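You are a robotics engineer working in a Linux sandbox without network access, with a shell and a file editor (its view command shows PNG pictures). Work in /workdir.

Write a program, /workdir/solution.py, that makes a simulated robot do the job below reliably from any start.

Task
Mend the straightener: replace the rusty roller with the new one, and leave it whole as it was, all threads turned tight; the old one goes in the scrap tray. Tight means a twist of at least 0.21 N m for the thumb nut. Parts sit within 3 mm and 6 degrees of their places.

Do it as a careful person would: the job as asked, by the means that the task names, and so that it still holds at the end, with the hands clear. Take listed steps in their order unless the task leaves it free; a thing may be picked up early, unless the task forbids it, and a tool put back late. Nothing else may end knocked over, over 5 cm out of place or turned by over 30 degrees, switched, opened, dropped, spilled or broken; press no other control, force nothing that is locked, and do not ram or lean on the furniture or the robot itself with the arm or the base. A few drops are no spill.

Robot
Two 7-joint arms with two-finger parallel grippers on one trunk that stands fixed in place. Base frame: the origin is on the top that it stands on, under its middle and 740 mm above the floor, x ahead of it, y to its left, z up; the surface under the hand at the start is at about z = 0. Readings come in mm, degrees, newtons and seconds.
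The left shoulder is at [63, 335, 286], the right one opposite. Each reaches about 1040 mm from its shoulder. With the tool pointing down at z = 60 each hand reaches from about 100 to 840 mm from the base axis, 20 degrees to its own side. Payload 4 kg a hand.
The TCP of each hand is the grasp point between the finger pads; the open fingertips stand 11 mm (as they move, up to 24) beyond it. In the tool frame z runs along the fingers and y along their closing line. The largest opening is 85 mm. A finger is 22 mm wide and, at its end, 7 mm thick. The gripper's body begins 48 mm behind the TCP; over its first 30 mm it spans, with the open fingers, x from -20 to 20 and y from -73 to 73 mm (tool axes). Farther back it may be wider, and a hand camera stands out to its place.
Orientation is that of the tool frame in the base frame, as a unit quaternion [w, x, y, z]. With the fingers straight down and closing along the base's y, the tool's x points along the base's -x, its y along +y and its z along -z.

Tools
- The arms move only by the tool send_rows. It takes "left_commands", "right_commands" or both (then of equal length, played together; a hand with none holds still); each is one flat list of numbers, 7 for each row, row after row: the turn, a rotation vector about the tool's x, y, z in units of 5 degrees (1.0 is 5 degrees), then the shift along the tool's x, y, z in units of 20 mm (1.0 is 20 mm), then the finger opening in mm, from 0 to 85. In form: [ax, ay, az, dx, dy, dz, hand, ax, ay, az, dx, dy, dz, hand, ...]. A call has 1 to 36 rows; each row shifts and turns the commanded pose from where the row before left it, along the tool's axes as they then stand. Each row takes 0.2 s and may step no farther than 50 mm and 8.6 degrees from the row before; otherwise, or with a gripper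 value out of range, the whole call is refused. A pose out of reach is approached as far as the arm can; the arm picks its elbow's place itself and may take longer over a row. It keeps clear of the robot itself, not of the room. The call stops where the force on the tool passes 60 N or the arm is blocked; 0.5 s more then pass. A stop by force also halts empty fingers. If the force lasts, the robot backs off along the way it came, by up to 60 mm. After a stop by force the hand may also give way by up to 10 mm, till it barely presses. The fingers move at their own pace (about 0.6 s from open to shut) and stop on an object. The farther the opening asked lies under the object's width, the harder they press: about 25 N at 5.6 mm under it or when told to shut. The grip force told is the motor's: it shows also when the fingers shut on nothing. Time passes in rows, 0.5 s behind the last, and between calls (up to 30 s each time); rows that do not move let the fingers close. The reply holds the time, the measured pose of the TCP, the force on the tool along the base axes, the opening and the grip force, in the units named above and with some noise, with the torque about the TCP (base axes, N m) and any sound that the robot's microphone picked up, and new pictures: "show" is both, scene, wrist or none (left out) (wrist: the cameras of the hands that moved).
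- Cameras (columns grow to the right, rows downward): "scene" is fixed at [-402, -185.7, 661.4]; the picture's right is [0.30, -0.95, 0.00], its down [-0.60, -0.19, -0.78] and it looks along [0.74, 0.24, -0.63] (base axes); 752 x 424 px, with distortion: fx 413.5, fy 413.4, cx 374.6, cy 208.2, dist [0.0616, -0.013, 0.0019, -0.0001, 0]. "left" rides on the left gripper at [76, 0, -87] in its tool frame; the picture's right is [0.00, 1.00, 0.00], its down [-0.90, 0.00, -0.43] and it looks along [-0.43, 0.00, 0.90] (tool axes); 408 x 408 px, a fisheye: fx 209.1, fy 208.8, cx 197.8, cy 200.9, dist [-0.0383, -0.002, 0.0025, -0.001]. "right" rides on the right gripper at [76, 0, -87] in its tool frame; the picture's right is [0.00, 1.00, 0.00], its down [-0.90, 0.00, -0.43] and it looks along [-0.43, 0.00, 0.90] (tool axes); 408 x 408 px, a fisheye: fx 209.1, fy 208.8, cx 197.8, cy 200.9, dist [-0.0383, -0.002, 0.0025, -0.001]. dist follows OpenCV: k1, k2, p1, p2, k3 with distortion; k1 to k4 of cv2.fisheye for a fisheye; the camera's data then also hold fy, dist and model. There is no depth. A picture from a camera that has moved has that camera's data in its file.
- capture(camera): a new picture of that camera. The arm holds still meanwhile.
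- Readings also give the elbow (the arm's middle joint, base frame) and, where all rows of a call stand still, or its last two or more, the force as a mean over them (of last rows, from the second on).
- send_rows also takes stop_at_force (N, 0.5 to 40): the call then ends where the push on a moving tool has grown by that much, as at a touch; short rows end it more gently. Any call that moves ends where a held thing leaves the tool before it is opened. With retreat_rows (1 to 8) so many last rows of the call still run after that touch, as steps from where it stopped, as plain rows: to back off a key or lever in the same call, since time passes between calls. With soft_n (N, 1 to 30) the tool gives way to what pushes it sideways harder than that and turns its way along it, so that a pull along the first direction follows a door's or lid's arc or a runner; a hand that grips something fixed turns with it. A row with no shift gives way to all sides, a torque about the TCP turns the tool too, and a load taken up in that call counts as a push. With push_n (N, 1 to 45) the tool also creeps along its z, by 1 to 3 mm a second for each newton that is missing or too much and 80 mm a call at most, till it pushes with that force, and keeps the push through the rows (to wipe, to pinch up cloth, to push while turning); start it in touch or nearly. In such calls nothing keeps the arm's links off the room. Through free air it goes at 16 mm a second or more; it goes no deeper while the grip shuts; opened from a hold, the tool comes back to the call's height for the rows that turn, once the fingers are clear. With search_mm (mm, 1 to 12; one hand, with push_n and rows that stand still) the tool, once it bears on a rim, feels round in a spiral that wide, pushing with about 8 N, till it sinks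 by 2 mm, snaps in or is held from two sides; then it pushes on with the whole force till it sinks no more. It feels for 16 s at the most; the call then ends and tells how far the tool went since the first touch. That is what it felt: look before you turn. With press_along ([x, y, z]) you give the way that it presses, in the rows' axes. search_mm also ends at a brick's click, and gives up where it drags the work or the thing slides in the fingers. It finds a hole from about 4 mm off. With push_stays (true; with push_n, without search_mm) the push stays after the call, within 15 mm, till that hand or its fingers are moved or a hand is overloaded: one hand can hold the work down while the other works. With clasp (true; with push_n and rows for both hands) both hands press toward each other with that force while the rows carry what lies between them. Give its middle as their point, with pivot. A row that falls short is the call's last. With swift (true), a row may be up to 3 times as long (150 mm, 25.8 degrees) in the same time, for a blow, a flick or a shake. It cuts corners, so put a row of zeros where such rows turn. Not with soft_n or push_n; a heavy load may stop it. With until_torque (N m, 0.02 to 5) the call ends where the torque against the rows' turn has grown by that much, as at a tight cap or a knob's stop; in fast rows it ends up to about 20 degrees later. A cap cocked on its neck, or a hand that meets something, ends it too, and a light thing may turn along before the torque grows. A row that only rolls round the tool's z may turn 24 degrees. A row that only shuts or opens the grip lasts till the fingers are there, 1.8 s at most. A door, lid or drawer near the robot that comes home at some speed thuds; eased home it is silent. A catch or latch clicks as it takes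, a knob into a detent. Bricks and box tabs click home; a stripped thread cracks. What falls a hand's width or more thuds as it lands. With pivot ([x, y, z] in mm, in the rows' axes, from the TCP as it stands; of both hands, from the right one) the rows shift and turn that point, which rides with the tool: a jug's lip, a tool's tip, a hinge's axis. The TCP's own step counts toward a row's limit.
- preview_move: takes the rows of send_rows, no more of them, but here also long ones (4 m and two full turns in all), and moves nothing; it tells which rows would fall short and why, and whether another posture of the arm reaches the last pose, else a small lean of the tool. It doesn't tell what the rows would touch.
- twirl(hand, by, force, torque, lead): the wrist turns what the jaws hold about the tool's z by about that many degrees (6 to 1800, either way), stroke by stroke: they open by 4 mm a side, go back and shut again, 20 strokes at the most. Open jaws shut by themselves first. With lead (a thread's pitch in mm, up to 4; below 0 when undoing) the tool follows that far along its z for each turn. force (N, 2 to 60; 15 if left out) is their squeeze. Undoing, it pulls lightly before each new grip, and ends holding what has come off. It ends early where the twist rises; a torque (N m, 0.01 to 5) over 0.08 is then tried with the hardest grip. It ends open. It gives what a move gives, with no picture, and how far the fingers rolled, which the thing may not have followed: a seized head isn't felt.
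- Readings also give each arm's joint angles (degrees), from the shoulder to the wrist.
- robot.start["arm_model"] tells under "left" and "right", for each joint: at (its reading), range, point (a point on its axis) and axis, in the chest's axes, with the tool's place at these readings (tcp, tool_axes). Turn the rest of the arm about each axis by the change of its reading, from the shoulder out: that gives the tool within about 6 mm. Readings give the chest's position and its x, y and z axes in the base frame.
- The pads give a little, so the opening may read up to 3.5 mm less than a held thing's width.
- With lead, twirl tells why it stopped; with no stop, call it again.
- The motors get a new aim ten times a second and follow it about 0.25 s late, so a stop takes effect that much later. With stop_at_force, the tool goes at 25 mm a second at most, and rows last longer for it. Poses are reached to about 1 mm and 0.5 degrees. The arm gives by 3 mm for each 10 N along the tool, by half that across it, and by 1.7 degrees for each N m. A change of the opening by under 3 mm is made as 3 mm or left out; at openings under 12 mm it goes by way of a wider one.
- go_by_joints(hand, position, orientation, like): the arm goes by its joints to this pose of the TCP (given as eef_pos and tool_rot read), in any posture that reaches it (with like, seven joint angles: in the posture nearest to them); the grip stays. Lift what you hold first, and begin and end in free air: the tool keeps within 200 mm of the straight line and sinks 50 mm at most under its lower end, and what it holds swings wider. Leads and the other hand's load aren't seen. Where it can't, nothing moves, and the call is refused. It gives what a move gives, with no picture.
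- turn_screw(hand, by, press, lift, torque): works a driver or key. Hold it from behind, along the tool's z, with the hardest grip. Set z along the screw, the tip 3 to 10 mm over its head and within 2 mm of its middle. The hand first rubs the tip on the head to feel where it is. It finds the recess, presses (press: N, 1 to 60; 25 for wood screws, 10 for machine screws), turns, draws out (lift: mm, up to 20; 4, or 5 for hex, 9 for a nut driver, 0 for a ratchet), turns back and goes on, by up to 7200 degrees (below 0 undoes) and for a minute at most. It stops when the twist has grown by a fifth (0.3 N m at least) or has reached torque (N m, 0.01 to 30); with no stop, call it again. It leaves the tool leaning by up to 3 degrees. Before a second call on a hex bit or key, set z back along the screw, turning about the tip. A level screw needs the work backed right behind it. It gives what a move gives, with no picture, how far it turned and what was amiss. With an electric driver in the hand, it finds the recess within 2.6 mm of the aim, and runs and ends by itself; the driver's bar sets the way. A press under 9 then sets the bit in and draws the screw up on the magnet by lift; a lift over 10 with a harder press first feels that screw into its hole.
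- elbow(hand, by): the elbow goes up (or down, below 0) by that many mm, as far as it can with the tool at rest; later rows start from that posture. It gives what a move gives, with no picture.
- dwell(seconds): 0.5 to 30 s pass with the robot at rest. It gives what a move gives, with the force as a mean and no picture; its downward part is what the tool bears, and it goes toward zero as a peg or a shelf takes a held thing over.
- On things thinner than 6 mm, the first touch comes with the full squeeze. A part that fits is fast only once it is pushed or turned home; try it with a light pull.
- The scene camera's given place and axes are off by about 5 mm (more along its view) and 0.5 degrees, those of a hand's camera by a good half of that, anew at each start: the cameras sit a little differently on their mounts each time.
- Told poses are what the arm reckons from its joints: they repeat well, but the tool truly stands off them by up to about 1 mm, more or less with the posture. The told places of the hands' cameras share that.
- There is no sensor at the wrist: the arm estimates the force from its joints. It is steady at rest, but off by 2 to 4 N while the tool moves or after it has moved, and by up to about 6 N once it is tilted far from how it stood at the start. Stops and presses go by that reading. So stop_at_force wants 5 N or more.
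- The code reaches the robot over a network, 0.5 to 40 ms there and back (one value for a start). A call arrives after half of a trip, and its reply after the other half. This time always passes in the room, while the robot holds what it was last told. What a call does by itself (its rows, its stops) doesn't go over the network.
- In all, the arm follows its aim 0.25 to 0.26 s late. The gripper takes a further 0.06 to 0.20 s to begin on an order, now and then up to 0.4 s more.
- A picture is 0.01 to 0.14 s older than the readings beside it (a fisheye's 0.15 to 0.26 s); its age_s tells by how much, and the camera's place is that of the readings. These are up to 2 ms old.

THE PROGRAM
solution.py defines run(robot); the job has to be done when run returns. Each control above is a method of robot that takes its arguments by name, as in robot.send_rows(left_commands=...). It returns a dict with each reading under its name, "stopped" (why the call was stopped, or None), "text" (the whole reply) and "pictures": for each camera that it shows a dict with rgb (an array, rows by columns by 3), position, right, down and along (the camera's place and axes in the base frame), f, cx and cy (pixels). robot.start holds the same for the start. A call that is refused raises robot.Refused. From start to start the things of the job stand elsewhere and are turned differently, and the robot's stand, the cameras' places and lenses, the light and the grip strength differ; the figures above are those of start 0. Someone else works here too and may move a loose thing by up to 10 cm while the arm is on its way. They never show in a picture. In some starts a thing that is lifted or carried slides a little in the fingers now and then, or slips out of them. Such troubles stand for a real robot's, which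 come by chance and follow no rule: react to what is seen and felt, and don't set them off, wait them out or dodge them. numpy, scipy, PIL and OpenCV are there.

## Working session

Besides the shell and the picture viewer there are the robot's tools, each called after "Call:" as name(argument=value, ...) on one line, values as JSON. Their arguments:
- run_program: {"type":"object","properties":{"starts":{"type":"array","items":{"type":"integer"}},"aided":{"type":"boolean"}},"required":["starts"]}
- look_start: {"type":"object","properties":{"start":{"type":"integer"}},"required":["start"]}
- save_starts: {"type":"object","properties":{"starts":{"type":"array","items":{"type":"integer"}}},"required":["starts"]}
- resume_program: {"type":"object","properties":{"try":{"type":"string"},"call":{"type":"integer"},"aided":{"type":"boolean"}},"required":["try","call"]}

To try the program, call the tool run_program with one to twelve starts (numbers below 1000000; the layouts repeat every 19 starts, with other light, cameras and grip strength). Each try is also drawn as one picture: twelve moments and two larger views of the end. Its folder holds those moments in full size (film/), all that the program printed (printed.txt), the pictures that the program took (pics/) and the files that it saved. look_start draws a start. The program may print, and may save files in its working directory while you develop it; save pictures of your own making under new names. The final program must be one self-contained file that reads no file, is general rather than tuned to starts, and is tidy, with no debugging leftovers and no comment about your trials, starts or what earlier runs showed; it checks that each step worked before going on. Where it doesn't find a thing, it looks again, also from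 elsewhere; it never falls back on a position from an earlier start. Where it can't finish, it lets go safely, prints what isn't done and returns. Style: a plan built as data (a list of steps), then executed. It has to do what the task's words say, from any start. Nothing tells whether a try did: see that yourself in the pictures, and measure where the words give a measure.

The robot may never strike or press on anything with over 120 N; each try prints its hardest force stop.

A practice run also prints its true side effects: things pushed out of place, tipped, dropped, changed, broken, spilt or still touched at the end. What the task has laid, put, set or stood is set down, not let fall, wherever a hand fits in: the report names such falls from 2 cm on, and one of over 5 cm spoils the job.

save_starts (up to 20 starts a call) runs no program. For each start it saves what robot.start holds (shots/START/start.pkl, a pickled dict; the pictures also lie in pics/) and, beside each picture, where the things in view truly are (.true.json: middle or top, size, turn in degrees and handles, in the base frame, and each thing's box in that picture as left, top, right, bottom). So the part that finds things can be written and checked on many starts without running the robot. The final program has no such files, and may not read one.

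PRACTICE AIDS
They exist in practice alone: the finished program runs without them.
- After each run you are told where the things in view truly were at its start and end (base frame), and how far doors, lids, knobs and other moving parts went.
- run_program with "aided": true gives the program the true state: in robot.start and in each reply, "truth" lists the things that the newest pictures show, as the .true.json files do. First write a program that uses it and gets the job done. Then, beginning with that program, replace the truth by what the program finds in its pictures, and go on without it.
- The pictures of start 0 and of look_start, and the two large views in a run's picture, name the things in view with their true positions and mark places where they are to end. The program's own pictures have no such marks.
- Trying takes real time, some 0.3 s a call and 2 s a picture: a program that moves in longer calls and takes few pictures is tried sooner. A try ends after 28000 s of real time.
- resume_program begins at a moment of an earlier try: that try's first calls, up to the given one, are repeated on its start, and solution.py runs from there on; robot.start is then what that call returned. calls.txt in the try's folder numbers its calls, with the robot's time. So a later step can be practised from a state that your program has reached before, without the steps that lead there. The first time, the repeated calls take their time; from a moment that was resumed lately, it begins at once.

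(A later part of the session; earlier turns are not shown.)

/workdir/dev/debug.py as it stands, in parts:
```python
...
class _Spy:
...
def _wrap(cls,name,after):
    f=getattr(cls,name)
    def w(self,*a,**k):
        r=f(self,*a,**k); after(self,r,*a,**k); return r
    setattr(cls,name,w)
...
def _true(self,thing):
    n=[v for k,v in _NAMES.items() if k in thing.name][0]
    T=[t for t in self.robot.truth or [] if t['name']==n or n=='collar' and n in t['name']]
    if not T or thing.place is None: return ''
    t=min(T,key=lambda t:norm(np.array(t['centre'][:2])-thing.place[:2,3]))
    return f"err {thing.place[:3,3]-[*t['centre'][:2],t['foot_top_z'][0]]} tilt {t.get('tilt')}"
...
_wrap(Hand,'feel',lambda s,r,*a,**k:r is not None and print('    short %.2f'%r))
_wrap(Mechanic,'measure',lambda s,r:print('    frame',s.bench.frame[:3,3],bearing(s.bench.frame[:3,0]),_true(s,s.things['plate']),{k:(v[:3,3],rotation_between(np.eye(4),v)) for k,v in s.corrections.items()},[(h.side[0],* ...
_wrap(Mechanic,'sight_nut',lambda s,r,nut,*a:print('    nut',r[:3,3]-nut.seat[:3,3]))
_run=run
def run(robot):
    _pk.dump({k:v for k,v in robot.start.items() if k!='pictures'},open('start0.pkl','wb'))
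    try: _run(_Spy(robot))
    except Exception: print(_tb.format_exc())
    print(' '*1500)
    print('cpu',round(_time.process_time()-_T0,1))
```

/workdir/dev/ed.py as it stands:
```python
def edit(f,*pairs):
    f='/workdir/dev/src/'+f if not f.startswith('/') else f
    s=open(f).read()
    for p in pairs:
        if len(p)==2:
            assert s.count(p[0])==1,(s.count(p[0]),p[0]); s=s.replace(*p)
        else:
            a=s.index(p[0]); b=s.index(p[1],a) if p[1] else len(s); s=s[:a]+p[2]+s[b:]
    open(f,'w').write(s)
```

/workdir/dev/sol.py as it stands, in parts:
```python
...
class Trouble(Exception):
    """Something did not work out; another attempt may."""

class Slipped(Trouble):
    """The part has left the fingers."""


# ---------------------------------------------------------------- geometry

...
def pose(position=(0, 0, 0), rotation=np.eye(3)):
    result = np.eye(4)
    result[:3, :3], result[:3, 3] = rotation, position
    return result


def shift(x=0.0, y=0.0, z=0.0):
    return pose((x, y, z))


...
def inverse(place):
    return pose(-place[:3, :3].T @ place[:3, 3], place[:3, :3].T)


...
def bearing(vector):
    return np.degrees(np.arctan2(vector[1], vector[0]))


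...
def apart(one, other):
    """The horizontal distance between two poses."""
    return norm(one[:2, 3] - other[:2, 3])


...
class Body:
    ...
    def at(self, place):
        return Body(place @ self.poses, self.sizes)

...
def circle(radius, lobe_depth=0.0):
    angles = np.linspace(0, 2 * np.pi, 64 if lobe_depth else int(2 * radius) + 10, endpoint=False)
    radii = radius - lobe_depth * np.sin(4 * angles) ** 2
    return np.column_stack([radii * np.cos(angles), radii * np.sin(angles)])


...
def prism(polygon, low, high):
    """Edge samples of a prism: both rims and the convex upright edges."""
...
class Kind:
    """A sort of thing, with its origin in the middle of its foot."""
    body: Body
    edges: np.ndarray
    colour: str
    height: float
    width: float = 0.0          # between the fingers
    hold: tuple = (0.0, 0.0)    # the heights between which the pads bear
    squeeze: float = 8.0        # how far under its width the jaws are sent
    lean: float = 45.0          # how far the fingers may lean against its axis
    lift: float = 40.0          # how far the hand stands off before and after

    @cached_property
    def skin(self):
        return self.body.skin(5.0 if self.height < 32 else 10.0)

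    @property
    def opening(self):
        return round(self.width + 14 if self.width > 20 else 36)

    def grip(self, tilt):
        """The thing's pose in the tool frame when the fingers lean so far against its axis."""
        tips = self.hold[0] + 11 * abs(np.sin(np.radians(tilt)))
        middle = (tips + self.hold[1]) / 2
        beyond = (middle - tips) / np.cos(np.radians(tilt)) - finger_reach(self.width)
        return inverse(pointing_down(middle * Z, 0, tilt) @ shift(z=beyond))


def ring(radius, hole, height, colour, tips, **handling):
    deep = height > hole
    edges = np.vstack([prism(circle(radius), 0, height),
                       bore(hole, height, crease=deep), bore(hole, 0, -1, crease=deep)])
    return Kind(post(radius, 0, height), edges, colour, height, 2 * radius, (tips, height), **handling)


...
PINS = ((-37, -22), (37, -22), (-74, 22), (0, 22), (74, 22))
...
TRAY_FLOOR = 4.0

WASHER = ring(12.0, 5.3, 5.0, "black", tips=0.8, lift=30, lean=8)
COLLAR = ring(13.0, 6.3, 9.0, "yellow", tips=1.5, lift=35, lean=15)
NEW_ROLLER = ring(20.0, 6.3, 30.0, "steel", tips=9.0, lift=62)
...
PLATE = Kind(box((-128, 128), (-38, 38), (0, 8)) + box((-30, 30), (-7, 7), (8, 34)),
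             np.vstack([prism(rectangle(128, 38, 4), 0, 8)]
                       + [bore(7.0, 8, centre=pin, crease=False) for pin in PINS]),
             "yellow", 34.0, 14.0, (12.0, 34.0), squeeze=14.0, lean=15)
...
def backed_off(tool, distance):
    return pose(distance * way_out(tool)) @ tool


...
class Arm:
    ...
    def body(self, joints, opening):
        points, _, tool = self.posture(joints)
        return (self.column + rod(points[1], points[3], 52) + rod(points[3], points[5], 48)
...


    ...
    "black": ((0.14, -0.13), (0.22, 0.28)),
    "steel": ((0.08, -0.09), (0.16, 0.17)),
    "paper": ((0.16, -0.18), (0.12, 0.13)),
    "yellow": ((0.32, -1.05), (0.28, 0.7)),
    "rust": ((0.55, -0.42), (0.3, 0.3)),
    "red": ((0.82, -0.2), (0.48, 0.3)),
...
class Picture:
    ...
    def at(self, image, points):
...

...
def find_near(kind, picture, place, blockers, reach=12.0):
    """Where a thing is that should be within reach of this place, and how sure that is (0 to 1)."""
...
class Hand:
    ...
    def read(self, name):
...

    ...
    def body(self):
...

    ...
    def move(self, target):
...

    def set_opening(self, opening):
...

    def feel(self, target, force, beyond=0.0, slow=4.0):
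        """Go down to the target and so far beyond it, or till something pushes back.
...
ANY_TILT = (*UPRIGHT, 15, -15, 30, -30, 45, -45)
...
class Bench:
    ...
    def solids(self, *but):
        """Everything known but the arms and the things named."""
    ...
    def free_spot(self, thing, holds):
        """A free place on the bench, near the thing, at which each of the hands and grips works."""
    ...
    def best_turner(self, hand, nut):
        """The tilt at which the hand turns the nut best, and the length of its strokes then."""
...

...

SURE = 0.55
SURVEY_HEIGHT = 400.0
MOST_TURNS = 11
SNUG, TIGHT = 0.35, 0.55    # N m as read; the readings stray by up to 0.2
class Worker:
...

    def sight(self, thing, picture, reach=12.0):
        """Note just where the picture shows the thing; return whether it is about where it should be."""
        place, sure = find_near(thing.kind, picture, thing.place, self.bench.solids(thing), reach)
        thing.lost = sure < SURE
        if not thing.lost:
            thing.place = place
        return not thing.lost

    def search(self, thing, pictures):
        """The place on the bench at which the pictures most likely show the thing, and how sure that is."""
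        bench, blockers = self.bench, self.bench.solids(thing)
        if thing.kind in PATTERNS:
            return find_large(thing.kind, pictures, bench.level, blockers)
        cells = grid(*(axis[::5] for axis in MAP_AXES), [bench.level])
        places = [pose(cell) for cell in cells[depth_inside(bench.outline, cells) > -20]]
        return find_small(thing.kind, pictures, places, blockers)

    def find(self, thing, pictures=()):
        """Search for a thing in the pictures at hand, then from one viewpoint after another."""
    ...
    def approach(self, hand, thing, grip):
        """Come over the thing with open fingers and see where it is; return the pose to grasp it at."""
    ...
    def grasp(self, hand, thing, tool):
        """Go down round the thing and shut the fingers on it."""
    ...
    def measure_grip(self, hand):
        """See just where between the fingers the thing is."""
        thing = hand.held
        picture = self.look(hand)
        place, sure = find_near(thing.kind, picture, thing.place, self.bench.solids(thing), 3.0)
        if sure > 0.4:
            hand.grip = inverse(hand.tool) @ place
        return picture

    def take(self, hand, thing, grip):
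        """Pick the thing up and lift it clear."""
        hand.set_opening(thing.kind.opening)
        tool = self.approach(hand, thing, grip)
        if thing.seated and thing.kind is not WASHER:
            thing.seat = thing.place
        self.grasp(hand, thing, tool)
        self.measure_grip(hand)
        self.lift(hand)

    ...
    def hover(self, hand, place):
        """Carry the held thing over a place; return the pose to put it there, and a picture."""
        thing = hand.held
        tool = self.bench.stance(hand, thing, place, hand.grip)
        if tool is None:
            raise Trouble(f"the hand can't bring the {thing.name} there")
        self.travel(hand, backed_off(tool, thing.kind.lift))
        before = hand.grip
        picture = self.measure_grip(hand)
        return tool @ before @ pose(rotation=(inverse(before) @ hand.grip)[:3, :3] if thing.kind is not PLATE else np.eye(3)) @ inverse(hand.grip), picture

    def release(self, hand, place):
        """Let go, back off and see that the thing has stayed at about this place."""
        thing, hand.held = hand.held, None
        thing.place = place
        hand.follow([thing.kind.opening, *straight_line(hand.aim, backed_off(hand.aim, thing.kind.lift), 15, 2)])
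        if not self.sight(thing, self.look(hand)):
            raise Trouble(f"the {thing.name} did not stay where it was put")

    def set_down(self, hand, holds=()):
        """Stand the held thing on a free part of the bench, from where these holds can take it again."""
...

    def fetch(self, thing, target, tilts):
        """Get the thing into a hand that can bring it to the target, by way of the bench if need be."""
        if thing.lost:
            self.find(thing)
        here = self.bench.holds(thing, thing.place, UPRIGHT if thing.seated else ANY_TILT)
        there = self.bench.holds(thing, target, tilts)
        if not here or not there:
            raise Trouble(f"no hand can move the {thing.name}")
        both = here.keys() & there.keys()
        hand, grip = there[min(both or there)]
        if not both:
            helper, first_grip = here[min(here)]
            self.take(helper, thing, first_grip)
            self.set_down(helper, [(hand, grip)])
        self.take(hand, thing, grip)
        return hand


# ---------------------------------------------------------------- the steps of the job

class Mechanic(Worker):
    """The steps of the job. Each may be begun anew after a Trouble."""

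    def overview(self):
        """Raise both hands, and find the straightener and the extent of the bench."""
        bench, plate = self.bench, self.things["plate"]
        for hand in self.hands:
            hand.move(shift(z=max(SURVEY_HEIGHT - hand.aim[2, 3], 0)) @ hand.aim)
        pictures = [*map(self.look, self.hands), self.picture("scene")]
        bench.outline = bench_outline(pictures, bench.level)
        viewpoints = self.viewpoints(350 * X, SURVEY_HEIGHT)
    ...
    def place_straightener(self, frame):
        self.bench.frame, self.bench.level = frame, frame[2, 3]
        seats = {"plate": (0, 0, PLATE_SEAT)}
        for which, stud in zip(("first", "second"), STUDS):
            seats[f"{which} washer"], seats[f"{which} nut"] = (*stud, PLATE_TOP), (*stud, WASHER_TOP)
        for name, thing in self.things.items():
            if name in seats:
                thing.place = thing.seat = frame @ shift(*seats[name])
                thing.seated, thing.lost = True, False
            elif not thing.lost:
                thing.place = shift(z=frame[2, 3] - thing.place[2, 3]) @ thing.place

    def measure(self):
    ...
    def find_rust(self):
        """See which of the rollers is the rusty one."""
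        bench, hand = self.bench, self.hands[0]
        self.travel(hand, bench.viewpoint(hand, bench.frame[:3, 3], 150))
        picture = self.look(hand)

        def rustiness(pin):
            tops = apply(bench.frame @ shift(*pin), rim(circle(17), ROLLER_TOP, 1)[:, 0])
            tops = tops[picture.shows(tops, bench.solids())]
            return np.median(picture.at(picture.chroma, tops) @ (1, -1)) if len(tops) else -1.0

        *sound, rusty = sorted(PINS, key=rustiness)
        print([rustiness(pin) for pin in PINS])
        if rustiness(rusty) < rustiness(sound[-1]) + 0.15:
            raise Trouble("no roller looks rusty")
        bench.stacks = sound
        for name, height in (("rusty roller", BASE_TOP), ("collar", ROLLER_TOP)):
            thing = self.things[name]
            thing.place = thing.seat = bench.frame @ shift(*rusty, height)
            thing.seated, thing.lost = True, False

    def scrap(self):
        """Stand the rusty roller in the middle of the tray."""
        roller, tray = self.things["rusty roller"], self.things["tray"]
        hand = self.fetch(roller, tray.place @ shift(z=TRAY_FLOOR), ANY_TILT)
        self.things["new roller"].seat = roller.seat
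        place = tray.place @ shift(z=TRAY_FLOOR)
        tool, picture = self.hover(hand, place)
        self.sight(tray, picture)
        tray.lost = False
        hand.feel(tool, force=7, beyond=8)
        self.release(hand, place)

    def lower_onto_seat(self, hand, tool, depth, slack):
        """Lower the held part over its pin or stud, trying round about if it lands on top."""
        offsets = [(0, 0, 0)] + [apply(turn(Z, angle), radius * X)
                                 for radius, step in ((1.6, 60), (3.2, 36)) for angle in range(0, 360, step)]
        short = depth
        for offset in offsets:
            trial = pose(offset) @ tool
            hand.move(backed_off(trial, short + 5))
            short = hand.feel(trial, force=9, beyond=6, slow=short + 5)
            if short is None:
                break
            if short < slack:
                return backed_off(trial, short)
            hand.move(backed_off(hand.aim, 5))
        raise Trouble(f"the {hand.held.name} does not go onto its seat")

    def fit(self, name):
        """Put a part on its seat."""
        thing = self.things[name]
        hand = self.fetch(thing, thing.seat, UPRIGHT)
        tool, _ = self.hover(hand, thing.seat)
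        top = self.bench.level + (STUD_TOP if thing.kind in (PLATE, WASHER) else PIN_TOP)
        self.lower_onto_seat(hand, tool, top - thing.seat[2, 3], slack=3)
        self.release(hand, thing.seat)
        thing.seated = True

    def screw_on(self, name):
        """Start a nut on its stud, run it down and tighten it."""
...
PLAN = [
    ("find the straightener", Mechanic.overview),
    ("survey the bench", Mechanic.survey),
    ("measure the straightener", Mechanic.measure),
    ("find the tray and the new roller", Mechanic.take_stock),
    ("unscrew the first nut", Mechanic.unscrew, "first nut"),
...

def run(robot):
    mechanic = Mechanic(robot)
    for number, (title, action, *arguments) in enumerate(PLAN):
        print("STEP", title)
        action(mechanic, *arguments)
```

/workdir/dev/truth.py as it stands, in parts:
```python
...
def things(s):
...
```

View /workdir/dev/v.png

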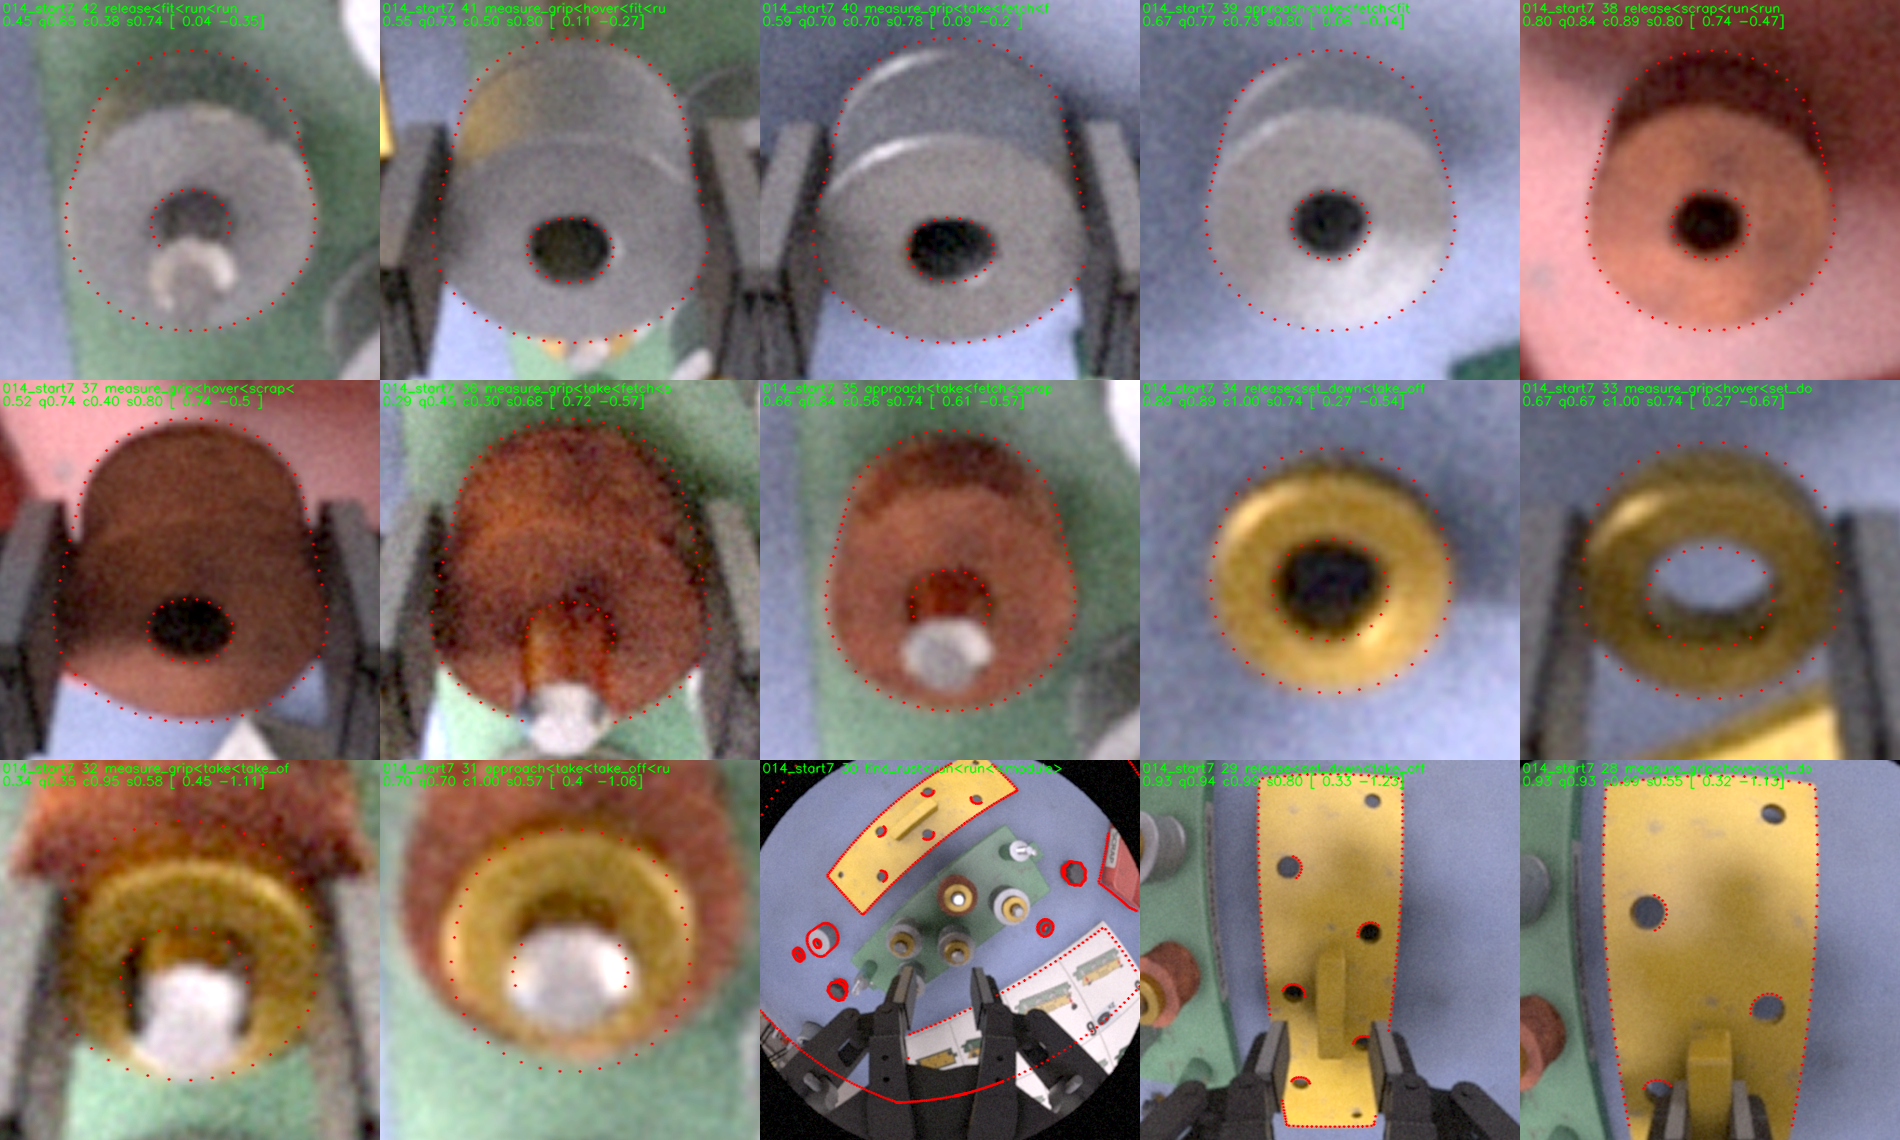

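```bash
cd /workdir/dev && cat > e.py <<'E'
from ed import edit
edit('10_geometry.py',('class Slipped','# ------',''))
edit('20_things.py',
('prism(circle(radius), 0, height),','prism(circle(radius - 0.2), 0.4, height - 0.4),'),
('tips=0.8, lift=30, lean=8','tips=0.8, lean=8'),('tips=1.5, lift=35, lean=15','tips=1.5, lean=15'),
('lift: float = 40.0 ','lift: float = 42.0 '))
edit('30_vision.py',
('"steel": ((0.08, -0.09), (0.16, 0.17))','"steel": ((0.08, -0.13), (0.18, 0.25))'),
('"rust": ((0.55, -0.42), (0.3, 0.3))','"rust": ((0.6, -0.5), (0.38, 0.35))'))
edit('70_job.py',
('    def sight(','    def search(','''    def sight(self, thing, picture):
        """Note just where the picture shows the thing; return whether it is about where it should be."""
        reach, least = (2.0, FAIRLY_SURE) if thing.seated else (12.0, SURE)
        place, sure = find_near(thing.kind, picture, thing.place, self.bench.solids(thing), reach)
        thing.lost = sure < least
        if thing.lost:
            thing.seated = False
        elif thing.kind is PLATE or not thing.seated:
            thing.place = place
        return not thing.lost

'''),
('SURE = 0.55\n','SURE, FAIRLY_SURE = 0.5, 0.38\n'),
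('        if sure > 0.4:\n            hand.grip','        if sure > FAIRLY_SURE:\n            hand.grip'),
('''        tool = self.approach(hand, thing, grip)
        if thing.seated and thing.kind is not WASHER:
            thing.seat = thing.place
        self.grasp(hand, thing, tool)
''','''        self.grasp(hand, thing, self.approach(hand, thing, grip))
'''),
('        before = hand.grip\n','    def release(','''        picture = self.measure_grip(hand)
        if thing.kind is PLATE:
            return place @ inverse(hand.grip), picture
        return pose((place - tool @ hand.grip)[:3, 3]) @ tool, picture

'''),
('''        thing = hand.held
        place = self.bench.free_spot''','    def fetch(','''        thing, heights = hand.held, [0.0]
        for _ in range(4):
            place = self.bench.free_spot(thing, [(hand, hand.grip), *holds])
            tool, _ = self.hover(hand, place)
            short = hand.feel(tool, force=7, beyond=12)
            if short is not None:
                # The same height at two places is the bench's, wherever the thing sits in the fingers.
                if np.abs(short - np.array(heights)).min() < 3.5:
                    return self.release(hand, place)
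                heights.append(short)
            self.bench.shunned += thing.kind.body.at(place)
            hand.move(backed_off(tool, thing.kind.lift))
        raise Trouble(f"the {thing.name} finds no footing")

'''),
('''        return hand

''','''        return hand

    def free_hands(self):
        """Set down or let go of whatever is held, and draw the fingers back from the work."""
        for hand in self.hands:
            if hand.held and hand.held.seated:
                hand.held = None
            if not hand.held and hand.opening < hand.gap - 2:
                hand.set_opening(min(round(hand.gap) + 12, 85))
            low = self.bench.level + CLEAR_HEIGHT - hand.aim[2, 3]
            hand.move(backed_off(hand.aim, np.clip(low, 0, 60)))
            if hand.held:
                self.set_down(hand)

'''),
('SURVEY_HEIGHT = 400.0\n','SURVEY_HEIGHT, CLEAR_HEIGHT = 400.0, 135.0\nATTEMPTS = 6\n'),
('''        hand = self.fetch(roller, tray.place''','    def lower_onto','''        if tray.lost:
            self.find(tray)
        hand = self.fetch(roller, tray.place @ shift(z=TRAY_FLOOR), ANY_TILT)
        for _ in range(3):
            place = tray.place @ shift(z=TRAY_FLOOR)
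            tool, picture = self.hover(hand, place)
            if not self.sight(tray, picture):
                self.find(tray)
            elif apart(tray.place, place) < 8:
                break
        else:
            raise Trouble("the tray does not keep still")
        short = hand.feel(tool, force=7, beyond=12)
        if short is None or short > 15:
            raise Trouble("the rusty roller does not reach the tray's floor")
        self.release(hand, place)

'''),
('''        print([rustiness(pin) for pin in PINS])
''',''),
('''            thing.seated, thing.lost = True, False

    def scrap''','''            thing.seated, thing.lost = True, False
        self.things["new roller"].seat = self.things["rusty roller"].seat

    def scrap'''),
('''        self.release(hand, thing.seat)
        thing.seated = True
''','''        thing.seated = True
        self.release(hand, thing.seat)
'''),
('def run(robot):',None,'''def attempt(mechanic, title, action, *arguments):
    """Do one step, beginning anew after each trouble; return whether it got done."""
    for number in range(ATTEMPTS):
        try:
            if number:
                mechanic.free_hands()
            action(mechanic, *arguments)
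            return True
        except (Trouble, mechanic.robot.Refused) as trouble:
            print(f"While trying to {title}: {trouble}")
    return False


def run(robot):
    mechanic = Mechanic(robot)
    for number, step in enumerate(PLAN):
        if not attempt(mechanic, *step):
            attempt(mechanic, "let go", Mechanic.free_hands)
            print("Not done:", "; ".join(title for title, *_ in PLAN[number:]))
            return
    print("The straightener is mended.")
'''))
edit('/workdir/dev/debug.py',
("_wrap(Mechanic,'measure',","_wrap(Mechanic,'sight_nut'",'''_at=attempt
def attempt(m,title,action,*a):
    print('STEP',title); r=_at(m,title,action,*a); s=m
    if title.startswith('measure') and r: print('    frame',s.bench.frame[:3,3],round(bearing(s.bench.frame[:3,0]),1),_true(s,s.things['plate']),[(h.side[0],*map(int,s.bench.best_turner(h,s.things[n]))) for h in s.hands[:1] for n in('first nut','second nut')])
    return r
def _mg(s,r,hand,*a,**k):
    t=hand.held; t.place=hand.tool@hand.grip; print('    grip',t.name,hand.grip[:3,3],_true(s,t))
_wrap(Worker,'measure_grip',_mg)
'''),
("    try: _run(_Spy(robot))\n",None,'''    import io,contextlib
    with open('log.txt','w',buffering=1) as f, contextlib.redirect_stdout(f):
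        try: _run(_Spy(robot))
        except Exception: print(_tb.format_exc())
    L=open('log.txt').read()
    for l in L.split('\\n'):
        if l.startswith(('While','Not done','The stra','nut rise')): print(l[:130])
    if 'Traceback' in L: print(L[-500:])
    print('cpu',round(_time.process_time()-_T0,1))
'''))
E
python3 e.py && ./build.sh ../solution.py debug.py && ./build.sh sol.py && python3 -m pyflakes sol.py
```

```text
python3.13: No module named pyflakes
```

Call:
run_program(starts=[7,13,0,1], aided=true)

```text
start 7: the program ran to its end; ended at 841 s after 389 calls; force stops 0; side effects: none; picture: runs/017_start7/film.png
truly, at the start (base frame, mm): roller middle [488.0, -43.0, 31.0], turned 176.0 degrees; roller middle [414.0, -38.0, 31.0], turned 176.0 degrees; roller middle [340.0, -32.0, 31.0], turned 176.0 degrees; roller middle [282.0, 95.0, 11.0], turned -90.0 degrees; roller middle [380.0, 9.0, 31.0], turned 176.0 degrees; bridge plate middle [415.0, -16.0, 72.0], turned 176.0 degrees; black washer middle [529.0, -2.0, 66.0], turned 176.0 degrees; black washer middle [305.0, 14.0, 66.0], turned 176.0 degrees; thumb nut middle [529.0, -2.0, 84.0], turned -174.0 degrees; thumb nut middle [305.0, 14.0, 85.0], turned 103.0 degrees; rusty roller middle [454.0, 3.0, 31.0], turned 176.0 degrees; scrap top [721.0, -143.0, 0.0], turned -148.0 degrees; leaflet middle [387.0, -250.0, 128.0], turned 171.0 degrees
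truly, at the end (base frame, mm): roller middle [488.0, -43.0, 31.0], turned 176.0 degrees; roller middle [414.0, -38.0, 31.0], turned 176.0 degrees; roller middle [340.0, -32.0, 31.0], turned 176.0 degrees; roller middle [454.0, 4.0, 31.0], turned -162.0 degrees; roller middle [380.0, 9.0, 31.0], turned 176.0 degrees; bridge plate middle [416.0, -15.0, 73.0], turned 176.0 degrees; black washer middle [529.0, -2.0, 66.0], turned 165.0 degrees; black washer middle [305.0, 14.0, 66.0], turned 168.0 degrees; thumb nut middle [529.0, -2.0, 82.0], turned 164.0 degrees; thumb nut middle [305.0, 14.0, 82.0], turned -131.0 degrees; rusty roller middle [721.0, -145.0, 15.0], turned -161.0 degrees; scrap top [721.0, -143.0, 0.0], turned -148.0 degrees; leaflet middle [387.0, -250.0, 128.0], turned 171.0 degrees
nut rise -1.0689929273230518
nut rise -0.42404056232284404
The straightener is mended.
cpu 37.4

start 13: the program ran to its end; ended at 429 s after 175 calls; force stops 0; side effects: st nut1 is still touched; picture: runs/017_start13/film.png
truly, at the start (base frame, mm): roller middle [202.0, -75.0, 28.0], turned -101.0 degrees; roller middle [188.0, -148.0, 28.0], turned -101.0 degrees; roller middle [174.0, -220.0, 28.0], turned -101.0 degrees; roller middle [246.0, -214.0, 8.0], turned 102.0 degrees; roller middle [138.0, -176.0, 28.0], turned -101.0 degrees; bridge plate middle [166.0, -144.0, 70.0], turned -101.0 degrees; black washer middle [166.0, -29.0, 63.0], turned -101.0 degrees; black washer middle [124.0, -250.0, 63.0], turned -101.0 degrees; thumb nut middle [166.0, -29.0, 81.0], turned -137.0 degrees; thumb nut middle [124.0, -250.0, 80.0], turned -101.0 degrees; rusty roller middle [152.0, -103.0, 28.0], turned -101.0 degrees; scrap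 top [328.0, 166.0, -3.0], turned -67.0 degrees; leaflet middle [434.0, -276.0, 126.0], turned -114.0 degrees; scrap tray middle [328.0, 166.0, 11.0], turned -67.0 degrees
truly, at the end (base frame, mm): roller middle [202.0, -75.0, 28.0], turned -101.0 degrees; roller middle [188.0, -148.0, 28.0], turned -101.0 degrees; roller middle [174.0, -220.0, 28.0], turned -101.0 degrees; roller middle [246.0, -214.0, 8.0], turned 102.0 degrees; roller middle [138.0, -176.0, 28.0], turned -101.0 degrees; bridge plate middle [167.0, -144.0, 70.0], turned -101.0 degrees; black washer middle [279.0, -64.0, -4.0], turned -41.0 degrees; black washer middle [124.0, -250.0, 64.0], turned -101.0 degrees; thumb nut middle [247.0, 40.0, 7.0], turned -54.0 degrees; thumb nut middle [124.0, -250.0, 133.0], turned -86.0 degrees; rusty roller middle [152.0, -103.0, 28.0], turned -101.0 degrees; scrap top [328.0, 166.0, -3.0], turned -67.0 degrees; leaflet middle [434.0, -276.0, 126.0], turned -114.0 degrees
While trying to unscrew the second nut: the left arm finds no clear way
While trying to unscrew the second nut: the left arm finds no clear way
While trying to unscrew the second nut: the left arm finds no clear way
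While trying to unscrew the second nut: the left arm finds no clear way
While trying to unscrew the second nut: the left arm finds no clear way
While trying to unscrew the second nut: the left arm finds no clear way
While trying to let go: the left arm finds no clear way
While trying to let go: the left arm finds no clear way
While trying to let go: the left arm finds no clear way
While trying to let go: the left arm finds no clear way
While trying to let go: the left arm finds no clear way
While trying to let go: the left arm finds no clear way
Not done: unscrew the second nut; take off the second washer; take off the plate; find the rusty roller; take off its collar; put 
cpu 21.6

start 0: the program ran to its end; ended at 372 s after 170 calls; force stops 0; side effects: st bridge is still touched; picture: runs/017_start0/film.png
truly, at the start (base frame, mm): roller middle [260.0, -21.0, 35.0], turned -120.0 degrees; roller middle [222.0, -85.0, 35.0], turned -120.0 degrees; roller middle [184.0, -149.0, 35.0], turned -120.0 degrees; roller middle [4.0, -164.0, 15.0], turned -61.0 degrees; roller middle [165.0, -95.0, 35.0], turned -120.0 degrees; bridge plate middle [203.0, -74.0, 77.0], turned -120.0 degrees; black washer middle [241.0, 34.0, 70.0], turned -120.0 degrees; black washer middle [127.0, -159.0, 70.0], turned -120.0 degrees; thumb nut middle [241.0, 34.0, 86.0], turned -120.0 degrees; thumb nut middle [127.0, -159.0, 89.0], turned -151.0 degrees; rusty roller middle [203.0, -31.0, 35.0], turned -120.0 degrees; scrap top [364.0, 188.0, 4.0], turned -92.0 degrees; leaflet middle [447.0, -196.0, 132.0], turned -119.0 degrees; scrap tray middle [364.0, 188.0, 17.0], turned -92.0 degrees
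truly, at the end (base frame, mm): roller middle [260.0, -21.0, 35.0], turned -120.0 degrees; roller middle [222.0, -85.0, 35.0], turned -120.0 degrees; roller middle [184.0, -149.0, 35.0], turned -120.0 degrees; roller middle [4.0, -164.0, 15.0], turned -61.0 degrees; bronze collar middle [203.0, -31.0, 54.0], turned -120.0 degrees; roller middle [165.0, -95.0, 35.0], turned -120.0 degrees; bronze collar middle [165.0, -95.0, 54.0], turned -120.0 degrees; bridge plate middle [203.0, -74.0, 118.0], turned -121.0 degrees; black washer middle [336.0, -32.0, 2.0], turned -90.0 degrees; black washer middle [168.0, -265.0, 2.0], turned 14.0 degrees; thumb nut middle [64.0, -105.0, 13.0], turned -65.0 degrees; rusty roller middle [203.0, -31.0, 35.0], turned -120.0 degrees; scrap top [364.0, 188.0, 4.0], turned -92.0 degrees; leaflet middle [447.0, -196.0, 132.0], turned -119.0 degrees; scrap tray middle [364.0, 188.0, 17.0], turned -92.0 degrees
While trying to take off the plate: the left arm finds no clear way
While trying to take off the plate: the left arm finds no clear way
While trying to take off the plate: the left arm finds no clear way
While trying to take off the plate: the left arm finds no clear way
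While trying to take off the plate: the left arm finds no clear way
While trying to take off the plate: the left arm finds no clear way
While trying to let go: the left arm finds no clear way
While trying to let go: the left arm finds no clear way
While trying to let go: the left arm finds no clear way
While trying to let go: the left arm finds no clear way
While trying to let go: the left arm finds no clear way
While trying to let go: the left arm finds no clear way
Not done: take off the plate; find the rusty roller; take off its collar; put the rusty roller in the scrap tray; fit the new roll
cpu 27.9

start 1: the program ran to its end; ended at 989 s after 464 calls; force stops 0; side effects: none; picture: runs/017_start1/film.png
truly, at the start (base frame, mm): roller middle [532.0, 129.0, 27.0], turned -165.0 degrees; roller middle [460.0, 111.0, 27.0], turned -165.0 degrees; roller middle [389.0, 92.0, 27.0], turned -165.0 degrees; roller middle [240.0, 251.0, 7.0], turned -154.0 degrees; roller middle [413.0, 144.0, 27.0], turned -165.0 degrees; bridge plate middle [455.0, 132.0, 69.0], turned -165.0 degrees; black washer middle [558.0, 182.0, 62.0], turned -165.0 degrees; black washer middle [341.0, 125.0, 62.0], turned -165.0 degrees; thumb nut middle [558.0, 182.0, 78.0], turned -165.0 degrees; thumb nut middle [341.0, 125.0, 79.0], turned 47.0 degrees; rusty roller middle [485.0, 163.0, 27.0], turned -165.0 degrees; scrap top [749.0, 123.0, -4.0], turned -163.0 degrees; leaflet middle [452.0, -134.0, 124.0], turned -175.0 degrees
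truly, at the end (base frame, mm): roller middle [532.0, 129.0, 27.0], turned -165.0 degrees; roller middle [460.0, 111.0, 27.0], turned -165.0 degrees; roller middle [389.0, 92.0, 27.0], turned -165.0 degrees; roller middle [485.0, 163.0, 27.0], turned -125.0 degrees; roller middle [413.0, 144.0, 27.0], turned -165.0 degrees; bridge plate middle [455.0, 132.0, 69.0], turned -165.0 degrees; black washer middle [558.0, 182.0, 62.0], turned -165.0 degrees; black washer middle [341.0, 125.0, 62.0], turned -165.0 degrees; thumb nut middle [558.0, 182.0, 78.0], turned -149.0 degrees; thumb nut middle [341.0, 125.0, 78.0], turned -135.0 degrees; rusty roller middle [748.0, 125.0, 11.0], turned 152.0 degrees; scrap top [749.0, 123.0, -4.0], turned -163.0 degrees; leaflet middle [452.0, -134.0, 124.0], turned -175.0 degrees
While trying to put the rusty roller in the scrap tray: the left arm finds no clear way
nut rise -0.10631671319930547
nut rise -0.4690732081925688
The straightener is mended.
cpu 42.3
```

```bash
cd /workdir/dev && awk '/STEP screw the first nut/,/STEP screw the second/' ../runs/017_start7/log.txt | cut -c1-190 | sed 's/grip_anew<screw_on/GA/; s/screw_on<attempt/S/'; for s in 13 0 1; do grep -B9 -m1 While ../runs/017_start$s/log.txt | cut -c1-170; done; grep -A30 -m1 While ../runs/017_start1/log.txt | cut -c1-170
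```

```text
STEP screw the first nut tight
  #300 562.4 r se set_opening<take [305.5, 14.6, 130.0] [-0.8, -0.7, -2.1] -0.08 46.4 [54, 28, -1, 106, 1, 46, 4] 
  #301 565.7 r go go<travel [625.6, -30.2, 125.8] [-1.8, -1.1, -0.2] -0.02 46.4 [28, 54, 2, 54, -1, 72, 7] 
  #302 566.6 r se move<go [625.7, -30.4, 70.2] [-2.5, -0.3, 0.8] 0.02 46.4 [28, 58, 2, 57, -1, 65, 7] 
  shot 59 right approach<take<fetch<screw_on
    near black moved [-0.01 -0.1   0.  ] sure 0.83
    sight first nut True [625.36 -30.5   -4.1 ] err [ 0.36  0.5  -0.1 ] tilt 0
  #305 568.4 r se move<feel [625.4, -30.5, 70.1] [-2.6, -0.2, -0.5] 0.02 46.4 [28, 57, 2, 58, -1, 65, 7] 
  #306 571.1 r se feel<grasp [625.1, -30.4, 27.7] [0.0, -0.4, 1.7] 0.19 46.4 [28, 61, 1, 59, -1, 60, 7] 
  #307 572.2 r se set_opening<grasp [625.1, -30.4, 27.9] [-0.2, -0.3, 2.2] 0.2 32.9 [28, 61, 1, 59, -1, 60, 7] 
  shot 60 right measure_grip<take<fetch<screw_on
    near black moved [-0.49 -0.93  0.  ] sure 0.51
    grip first nut [-0.75  0.5  32.01] err [-0.22 -0.29 -0.1 ] tilt 0
  #310 575.7 r se lift<take [625.2, -30.5, 69.8] [-0.4, 0.0, -3.2] -0.05 32.9 [28, 58, 1, 57, -1, 65, 6] 
  #311 576.9 r se move<go [625.1, -31.2, 126.0] [-0.1, 0.0, -1.9] 0.03 32.9 [28, 54, 1, 54, -1, 72, 6] 
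  #312 578.5 r go go<travel [528.4, -2.0, 129.3] [1.4, -0.6, -0.5] 0.16 32.9 [35, 44, 0, 74, 0, 62, 0] 
  #313 580.3 r se S [528.7, -2.1, 128.9] [-1.4, 0.8, -1.1] 0.14 32.9 [6, 63, -69, 72, 58, 81, 64] 
  shot 61 right measure_grip<S<attempt
    near black moved [-0.29  0.07  0.  ] sure 0.67
    grip first nut [-0.49  0.35 32.01] err [ 0.36 -0.12  0.19] tilt 0
  #316 582.2 r se move<lower_onto_seat [527.7, -2.4, 117.1] [-1.5, -0.7, 0.2] 0.14 32.9 [6, 64, -69, 73, 58, 79, 63] 
  #317 584.7 r se feel<lower_onto_seat [528.1, -1.6, 108.1] [-0.3, -2.1, 1.8] 0.17 32.9 [6, 64, -68, 74, 58, 78, 63] {'stopped': "stopped in row 9 (right hand): touch"}
    short -0.80
  #318 590.8 r se S [528.8, -2.6, 107.5] [-2.9, 0.0, 4.4] 0.14 32.9 [21, 49, -26, 74, 22, 62, -115] 
  #319 591.5 r se move<screw_on [528.8, -2.6, 107.5] [0.2, 2.5, -6.2] 0.14 32.9 [21, 49, -26, 74, 22, 62, -115] 
  #320 597.1 r se GA [528.3, -1.8, 107.9] [1.1, 0.5, 1.0] 0.18 32.5 [6, 65, -69, 73, 59, 79, 63] 
  #321 601.5 r se S [528.8, -2.4, 107.3] [-1.6, -0.8, 0.3] 0.01 32.5 [50, 48, 30, 76, -25, 62, -82] 
  #322 607.8 r se GA [528.8, -2.3, 108.5] [-1.7, -0.9, 2.5] 0.19 32.5 [9, 58, -56, 74, 48, 72, 69] 
  #323 611.5 r se S [528.6, -1.8, 107.9] [-1.2, -0.9, 1.6] 0.06 32.5 [48, 47, 25, 75, -20, 62, -86] 
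  #324 616.5 r se GA [528.9, -2.5, 107.1] [-0.6, -2.0, 0.1] 0.15 32.9 [8, 61, -62, 74, 54, 75, 66] 
  #325 620.2 r se S [528.2, -1.6, 106.6] [0.3, -1.0, -0.1] 0.07 32.9 [50, 48, 28, 76, -24, 62, -83] 
  #326 625.1 r se GA [528.4, -1.8, 106.2] [-1.8, -1.2, -1.2] 0.06 32.5 [8, 62, -62, 73, 54, 76, 66] 
  #327 630.0 r se S [528.6, -2.2, 105.5] [-0.9, 0.1, 0.5] 0.08 32.5 [51, 48, 30, 76, -25, 62, -82] 
  #328 636.3 r se GA [528.8, -2.4, 106.5] [-0.8, -0.6, 1.8] 0.06 32.5 [10, 58, -55, 74, 48, 71, 69] 
  #329 640.0 r se S [528.5, -1.9, 105.8] [-1.6, -1.2, 1.9] 0.12 32.5 [50, 48, 28, 76, -24, 62, -83] 
  #330 644.9 r se GA [529.0, -2.2, 105.1] [-0.4, -1.2, 1.1] 0.11 32.9 [8, 61, -60, 73, 52, 74, 67] 
  #331 648.7 r se S [528.4, -1.8, 104.2] [-2.3, -1.2, -0.2] 0.06 32.9 [49, 48, 27, 76, -23, 61, -84] 
  #332 653.6 r se GA [528.7, -1.9, 103.9] [-2.0, 0.1, -0.3] 0.06 32.5 [7, 63, -65, 73, 56, 77, 65] 
  #333 657.3 r se S [528.5, -2.1, 103.3] [-1.1, -1.3, 0.2] 0.08 32.5 [53, 49, 35, 76, -29, 63, -80] 
  #334 662.6 r se GA [529.5, -2.7, 103.9] [1.8, 0.0, -0.1] -0.02 32.5 [8, 61, -62, 74, 53, 74, 66] 
  #335 667.2 r se S [528.2, -1.5, 103.1] [-3.9, 0.0, 0.2] -0.01 32.5 [53, 50, 35, 76, -30, 63, -80] 
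  #336 672.3 r se GA [528.9, -2.3, 102.4] [-2.3, 0.2, -0.3] 0.16 32.9 [8, 61, -61, 74, 53, 74, 66] 
  #337 676.7 r se S [528.4, -1.7, 101.8] [0.4, 0.0, -0.2] 0.01 32.9 [47, 48, 22, 76, -18, 60, -87] 
  #338 682.7 r se GA [529.0, -2.4, 103.3] [0.9, -1.8, 2.1] 0.01 32.5 [9, 59, -57, 74, 50, 72, 67] 
  #339 687.1 r se S [528.0, -1.9, 102.5] [-0.5, -1.0, 0.3] -0.07 32.5 [43, 47, 15, 76, -12, 59, -62] {'stopped': 'stopped in row 14 (right hand): torque'}
  #340 692.0 r se GA [528.9, -2.2, 102.1] [-2.6, -0.9, 1.4] 0.3 31.9 [8, 62, -63, 74, 54, 75, 66] 
  #341 695.5 r se S [528.8, -2.2, 101.6] [-2.3, 1.7, 0.0] -0.14 32.5 [9, 60, -58, 74, 51, 73, 47] {'stopped': 'stopped in row 9 (right hand): torque'}
  #342 697.2 r se S [528.4, -2.7, 143.7] [-1.5, 0.4, -1.8] 0.0 46.0 [9, 57, -60, 71, 48, 77, 49] 
  shot 62 right S<attempt<run
    nut [ 0.    0.   -1.07]
nut rise -1.0689929273230518
STEP screw the second nut tight
  #156 390.0 l se unscrew<attempt [124.6, -247.5, 105.2] [-0.9, -4.7, -9.0] 0.13 31.9 [84, 43, 4, 83, -8, 47, -152] 
  #157 394.6 l se grip_anew<unscrew [126.8, -249.5, 106.5] [-0.3, -0.2, 1.7] 0.11 32.8 [71, 49, -17, 71, 6, 61, -91] 
  #158 397.2 l se unscrew<attempt [124.8, -247.3, 106.8] [-1.0, -2.2, -12.4] 0.37 32.8 [84, 42, 3, 83, -7, 47, -154] 
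  #159 401.1 l se grip_anew<unscrew [126.7, -249.7, 106.4] [-0.5, -1.3, -1.4] 0.32 32.8 [71, 49, -16, 71, 5, 61, -91] 
  #160 403.6 l se unscrew<attempt [124.9, -247.5, 106.6] [-1.4, -3.6, -9.6] 0.24 32.8 [84, 43, 4, 83, -8, 48, -153] 
  #161 407.5 l se grip_anew<unscrew [126.7, -249.7, 106.7] [-1.0, -0.8, -0.1] 0.32 31.9 [70, 50, -17, 71, 6, 62, -91] 
  #162 410.1 l se unscrew<attempt [124.6, -248.3, 111.6] [-1.8, -1.5, -0.9] 0.18 31.9 [84, 42, 3, 82, -6, 48, -154] 
  #163 412.6 l se lift<unscrew [125.2, -247.8, 152.7] [-3.0, -0.3, -2.0] 0.28 31.9 [84, 39, 3, 80, -6, 54, -154] 
  #164 413.8 r go go<park [259.6, -676.5, 499.9] [-0.9, -1.1, 0.2] 0.07 85.3 [-57, 6, 4, 65, -1, 99, 1] 
While trying to unscrew the second nut: the left arm finds no clear way
    sight plate True [202.84 -73.47  59.4 ] err [-0.16  0.53  0.4 ] tilt 1
  #153 344.3 l se move<feel [202.3, -74.1, 137.5] [0.7, -0.2, -2.2] -0.02 35.6 [69, 28, -2, 105, 1, 48, 49] 
  #154 347.0 l se feel<grasp [202.9, -73.5, 95.6] [0.0, -0.3, -0.5] 0.01 35.6 [69, 32, -2, 107, 2, 41, 49] 
  #155 348.1 l se set_opening<grasp [203.2, -73.6, 95.5] [1.2, -0.9, -1.2] 0.05 13.9 [69, 32, -2, 107, 2, 41, 49] 
  shot 27 left measure_grip<take<take_off<attempt
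    near yellow moved [-0.37  0.26  0.  ] sure 0.95
    grip plate [-0.1   0.46 36.1 ] err [-0.23  0.56  0.4 ] tilt 1
  #158 351.5 l se lift<take [202.5, -73.7, 137.6] [0.3, -0.3, -6.6] 0.01 13.9 [68, 28, -3, 105, 2, 48, 49] 
  #159 353.1 r go go<park [260.3, -676.4, 499.9] [0.1, 1.2, 0.3] 0.05 85.2 [-54, 6, 7, 65, -1, 99, 1] 
While trying to take off the plate: the left arm finds no clear way
    near rust moved [ 0.45 -0.04  0.  ] sure 0.78
    sight rusty roller True [484.73 163.72  12.2 ] err [-0.27  0.72  0.2 ] tilt 0
  #200 430.7 l se feel<grasp [484.7, 163.8, 43.5] [-0.7, -2.2, -0.8] 0.19 54.1 [22, 40, 1, 104, -1, 36, -35] 
  #201 432.2 l se set_opening<grasp [484.7, 163.7, 43.5] [-0.6, -1.8, -0.9] 0.22 40.0 [22, 40, 1, 104, -1, 36, -35] 
  shot 36 left measure_grip<take<fetch<scrap
    near rust moved [0.28 0.06 0.  ] sure 0.50
    grip rusty roller [ 0.26  0.01 31.3 ] err [0.02 0.67 0.2 ] tilt 0
  #204 436.4 l se lift<take [485.0, 163.6, 105.8] [-1.0, -1.3, -3.9] -0.02 40.0 [22, 34, 1, 101, -1, 45, -35] 
  #205 437.4 r go go<park [435.6, -192.9, 500.1] [0.1, 0.3, 0.4] -0.12 85.3 [21, 6, 1, 65, 0, 99, 0] 
While trying to put the rusty roller in the scrap tray: the left arm finds no clear way
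While trying to put the rusty roller in the scrap tray: the left arm finds no clear way
  #206 438.3 l se move<free_hands [484.1, 163.5, 126.7] [-0.7, -1.4, -5.1] 0.04 40.0 [22, 32, 1, 100, -1, 48, -35] 
  #207 441.1 l go go<travel [447.9, 344.1, 85.4] [-2.7, -2.7, -4.4] 0.16 40.0 [-2, 30, 0, 115, 0, 35, 2] 
  shot 37 left measure_grip<hover<set_down<free_hands
    near rust moved [ 0.11 -0.14  0.  ] sure 0.81
    grip rusty roller [ 0.38  0.15 31.3 ] err [0.18 0.75 0.2 ] tilt 0
  #210 443.0 l se move<feel [447.8, 343.9, 85.5] [-2.5, -2.7, -4.5] 0.16 40.0 [-2, 30, 0, 115, 0, 35, 2] 
  #211 446.9 l se feel<set_down [447.1, 344.3, 23.5] [-0.1, -1.8, -4.0] 0.06 40.0 [-2, 38, 0, 118, 0, 24, 3] {'stopped': "stopped in row 17 (left hand): touch"}
    short 0.00
  #212 449.0 l se release<set_down [447.8, 344.4, 85.8] [-0.5, -2.2, -1.4] 0.02 54.3 [-2, 29, 0, 116, 0, 35, 2] 
  shot 38 left release<set_down<free_hands<attempt
    near rust moved [0.07 0.43 0.  ] sure 0.99
    sight rusty roller True [448.07 344.43  -7.8 ] err [0.07 0.43 0.2 ] tilt 0
  #215 453.8 l go go<travel [448.3, 344.7, 85.6] [-0.5, -1.0, -1.6] 0.13 54.3 [-2, 30, 0, 115, 0, 35, -7] 
  shot 39 left approach<take<fetch<scrap
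    near rust moved [-0.07 -0.06  0.  ] sure 0.98
    sight rusty roller True [448.01 344.37  -7.8 ] err [0.01 0.37 0.2 ] tilt 0
  #218 455.6 l se move<feel [448.1, 344.6, 85.6] [-0.6, -1.0, -1.6] 0.12 54.3 [-2, 30, 0, 115, 0, 35, -7] 
  #219 459.2 l se feel<grasp [448.0, 344.4, 23.5] [-2.0, -1.0, -1.3] 0.24 54.3 [-2, 38, 0, 118, 0, 25, -6] 
  #220 460.8 l se set_opening<grasp [448.0, 344.1, 23.4] [-1.4, -0.9, -1.3] 0.23 39.3 [-2, 38, 0, 118, 0, 25, -6] 
  shot 40 left measure_grip<take<fetch<scrap
    near rust moved [ 0.4  -0.04  0.  ] sure 0.77
    grip rusty roller [ 0.44  0.11 31.2 ] err [0.46 0.   0.2 ] tilt 0
  #223 465.0 l se lift<take [447.8, 344.0, 85.8] [-2.2, -1.6, -4.6] 0.13 39.3 [-2, 29, 0, 115, 0, 35, -6] 
  #224 470.1 l go go<travel [746.2, 126.0, 89.3] [-0.8, -0.8, -2.2] 0.16 39.3 [16, 73, -2, 19, 2, 88, 2] 
  shot 41 left measure_grip<hover<scrap<attempt
    near rust moved [-0.46  0.2   0.  ] sure 0.81
    grip rusty roller [-0.05  0.05 31.2 ] err [0.16 1.21 0.3 ] tilt 0
    near red moved [ 2.72 -2.48  0.  ] sure 0.70
    sight tray True [749.59 123.25  -7.8 ] err [0.59 0.25 0.2 ] tilt 0
  #227 472.0 l se move<feel [747.0, 126.1, 89.0] [-0.1, -0.8, -2.4] 0.12 39.3 [16, 74, -2, 18, 2, 89, 2] 
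```

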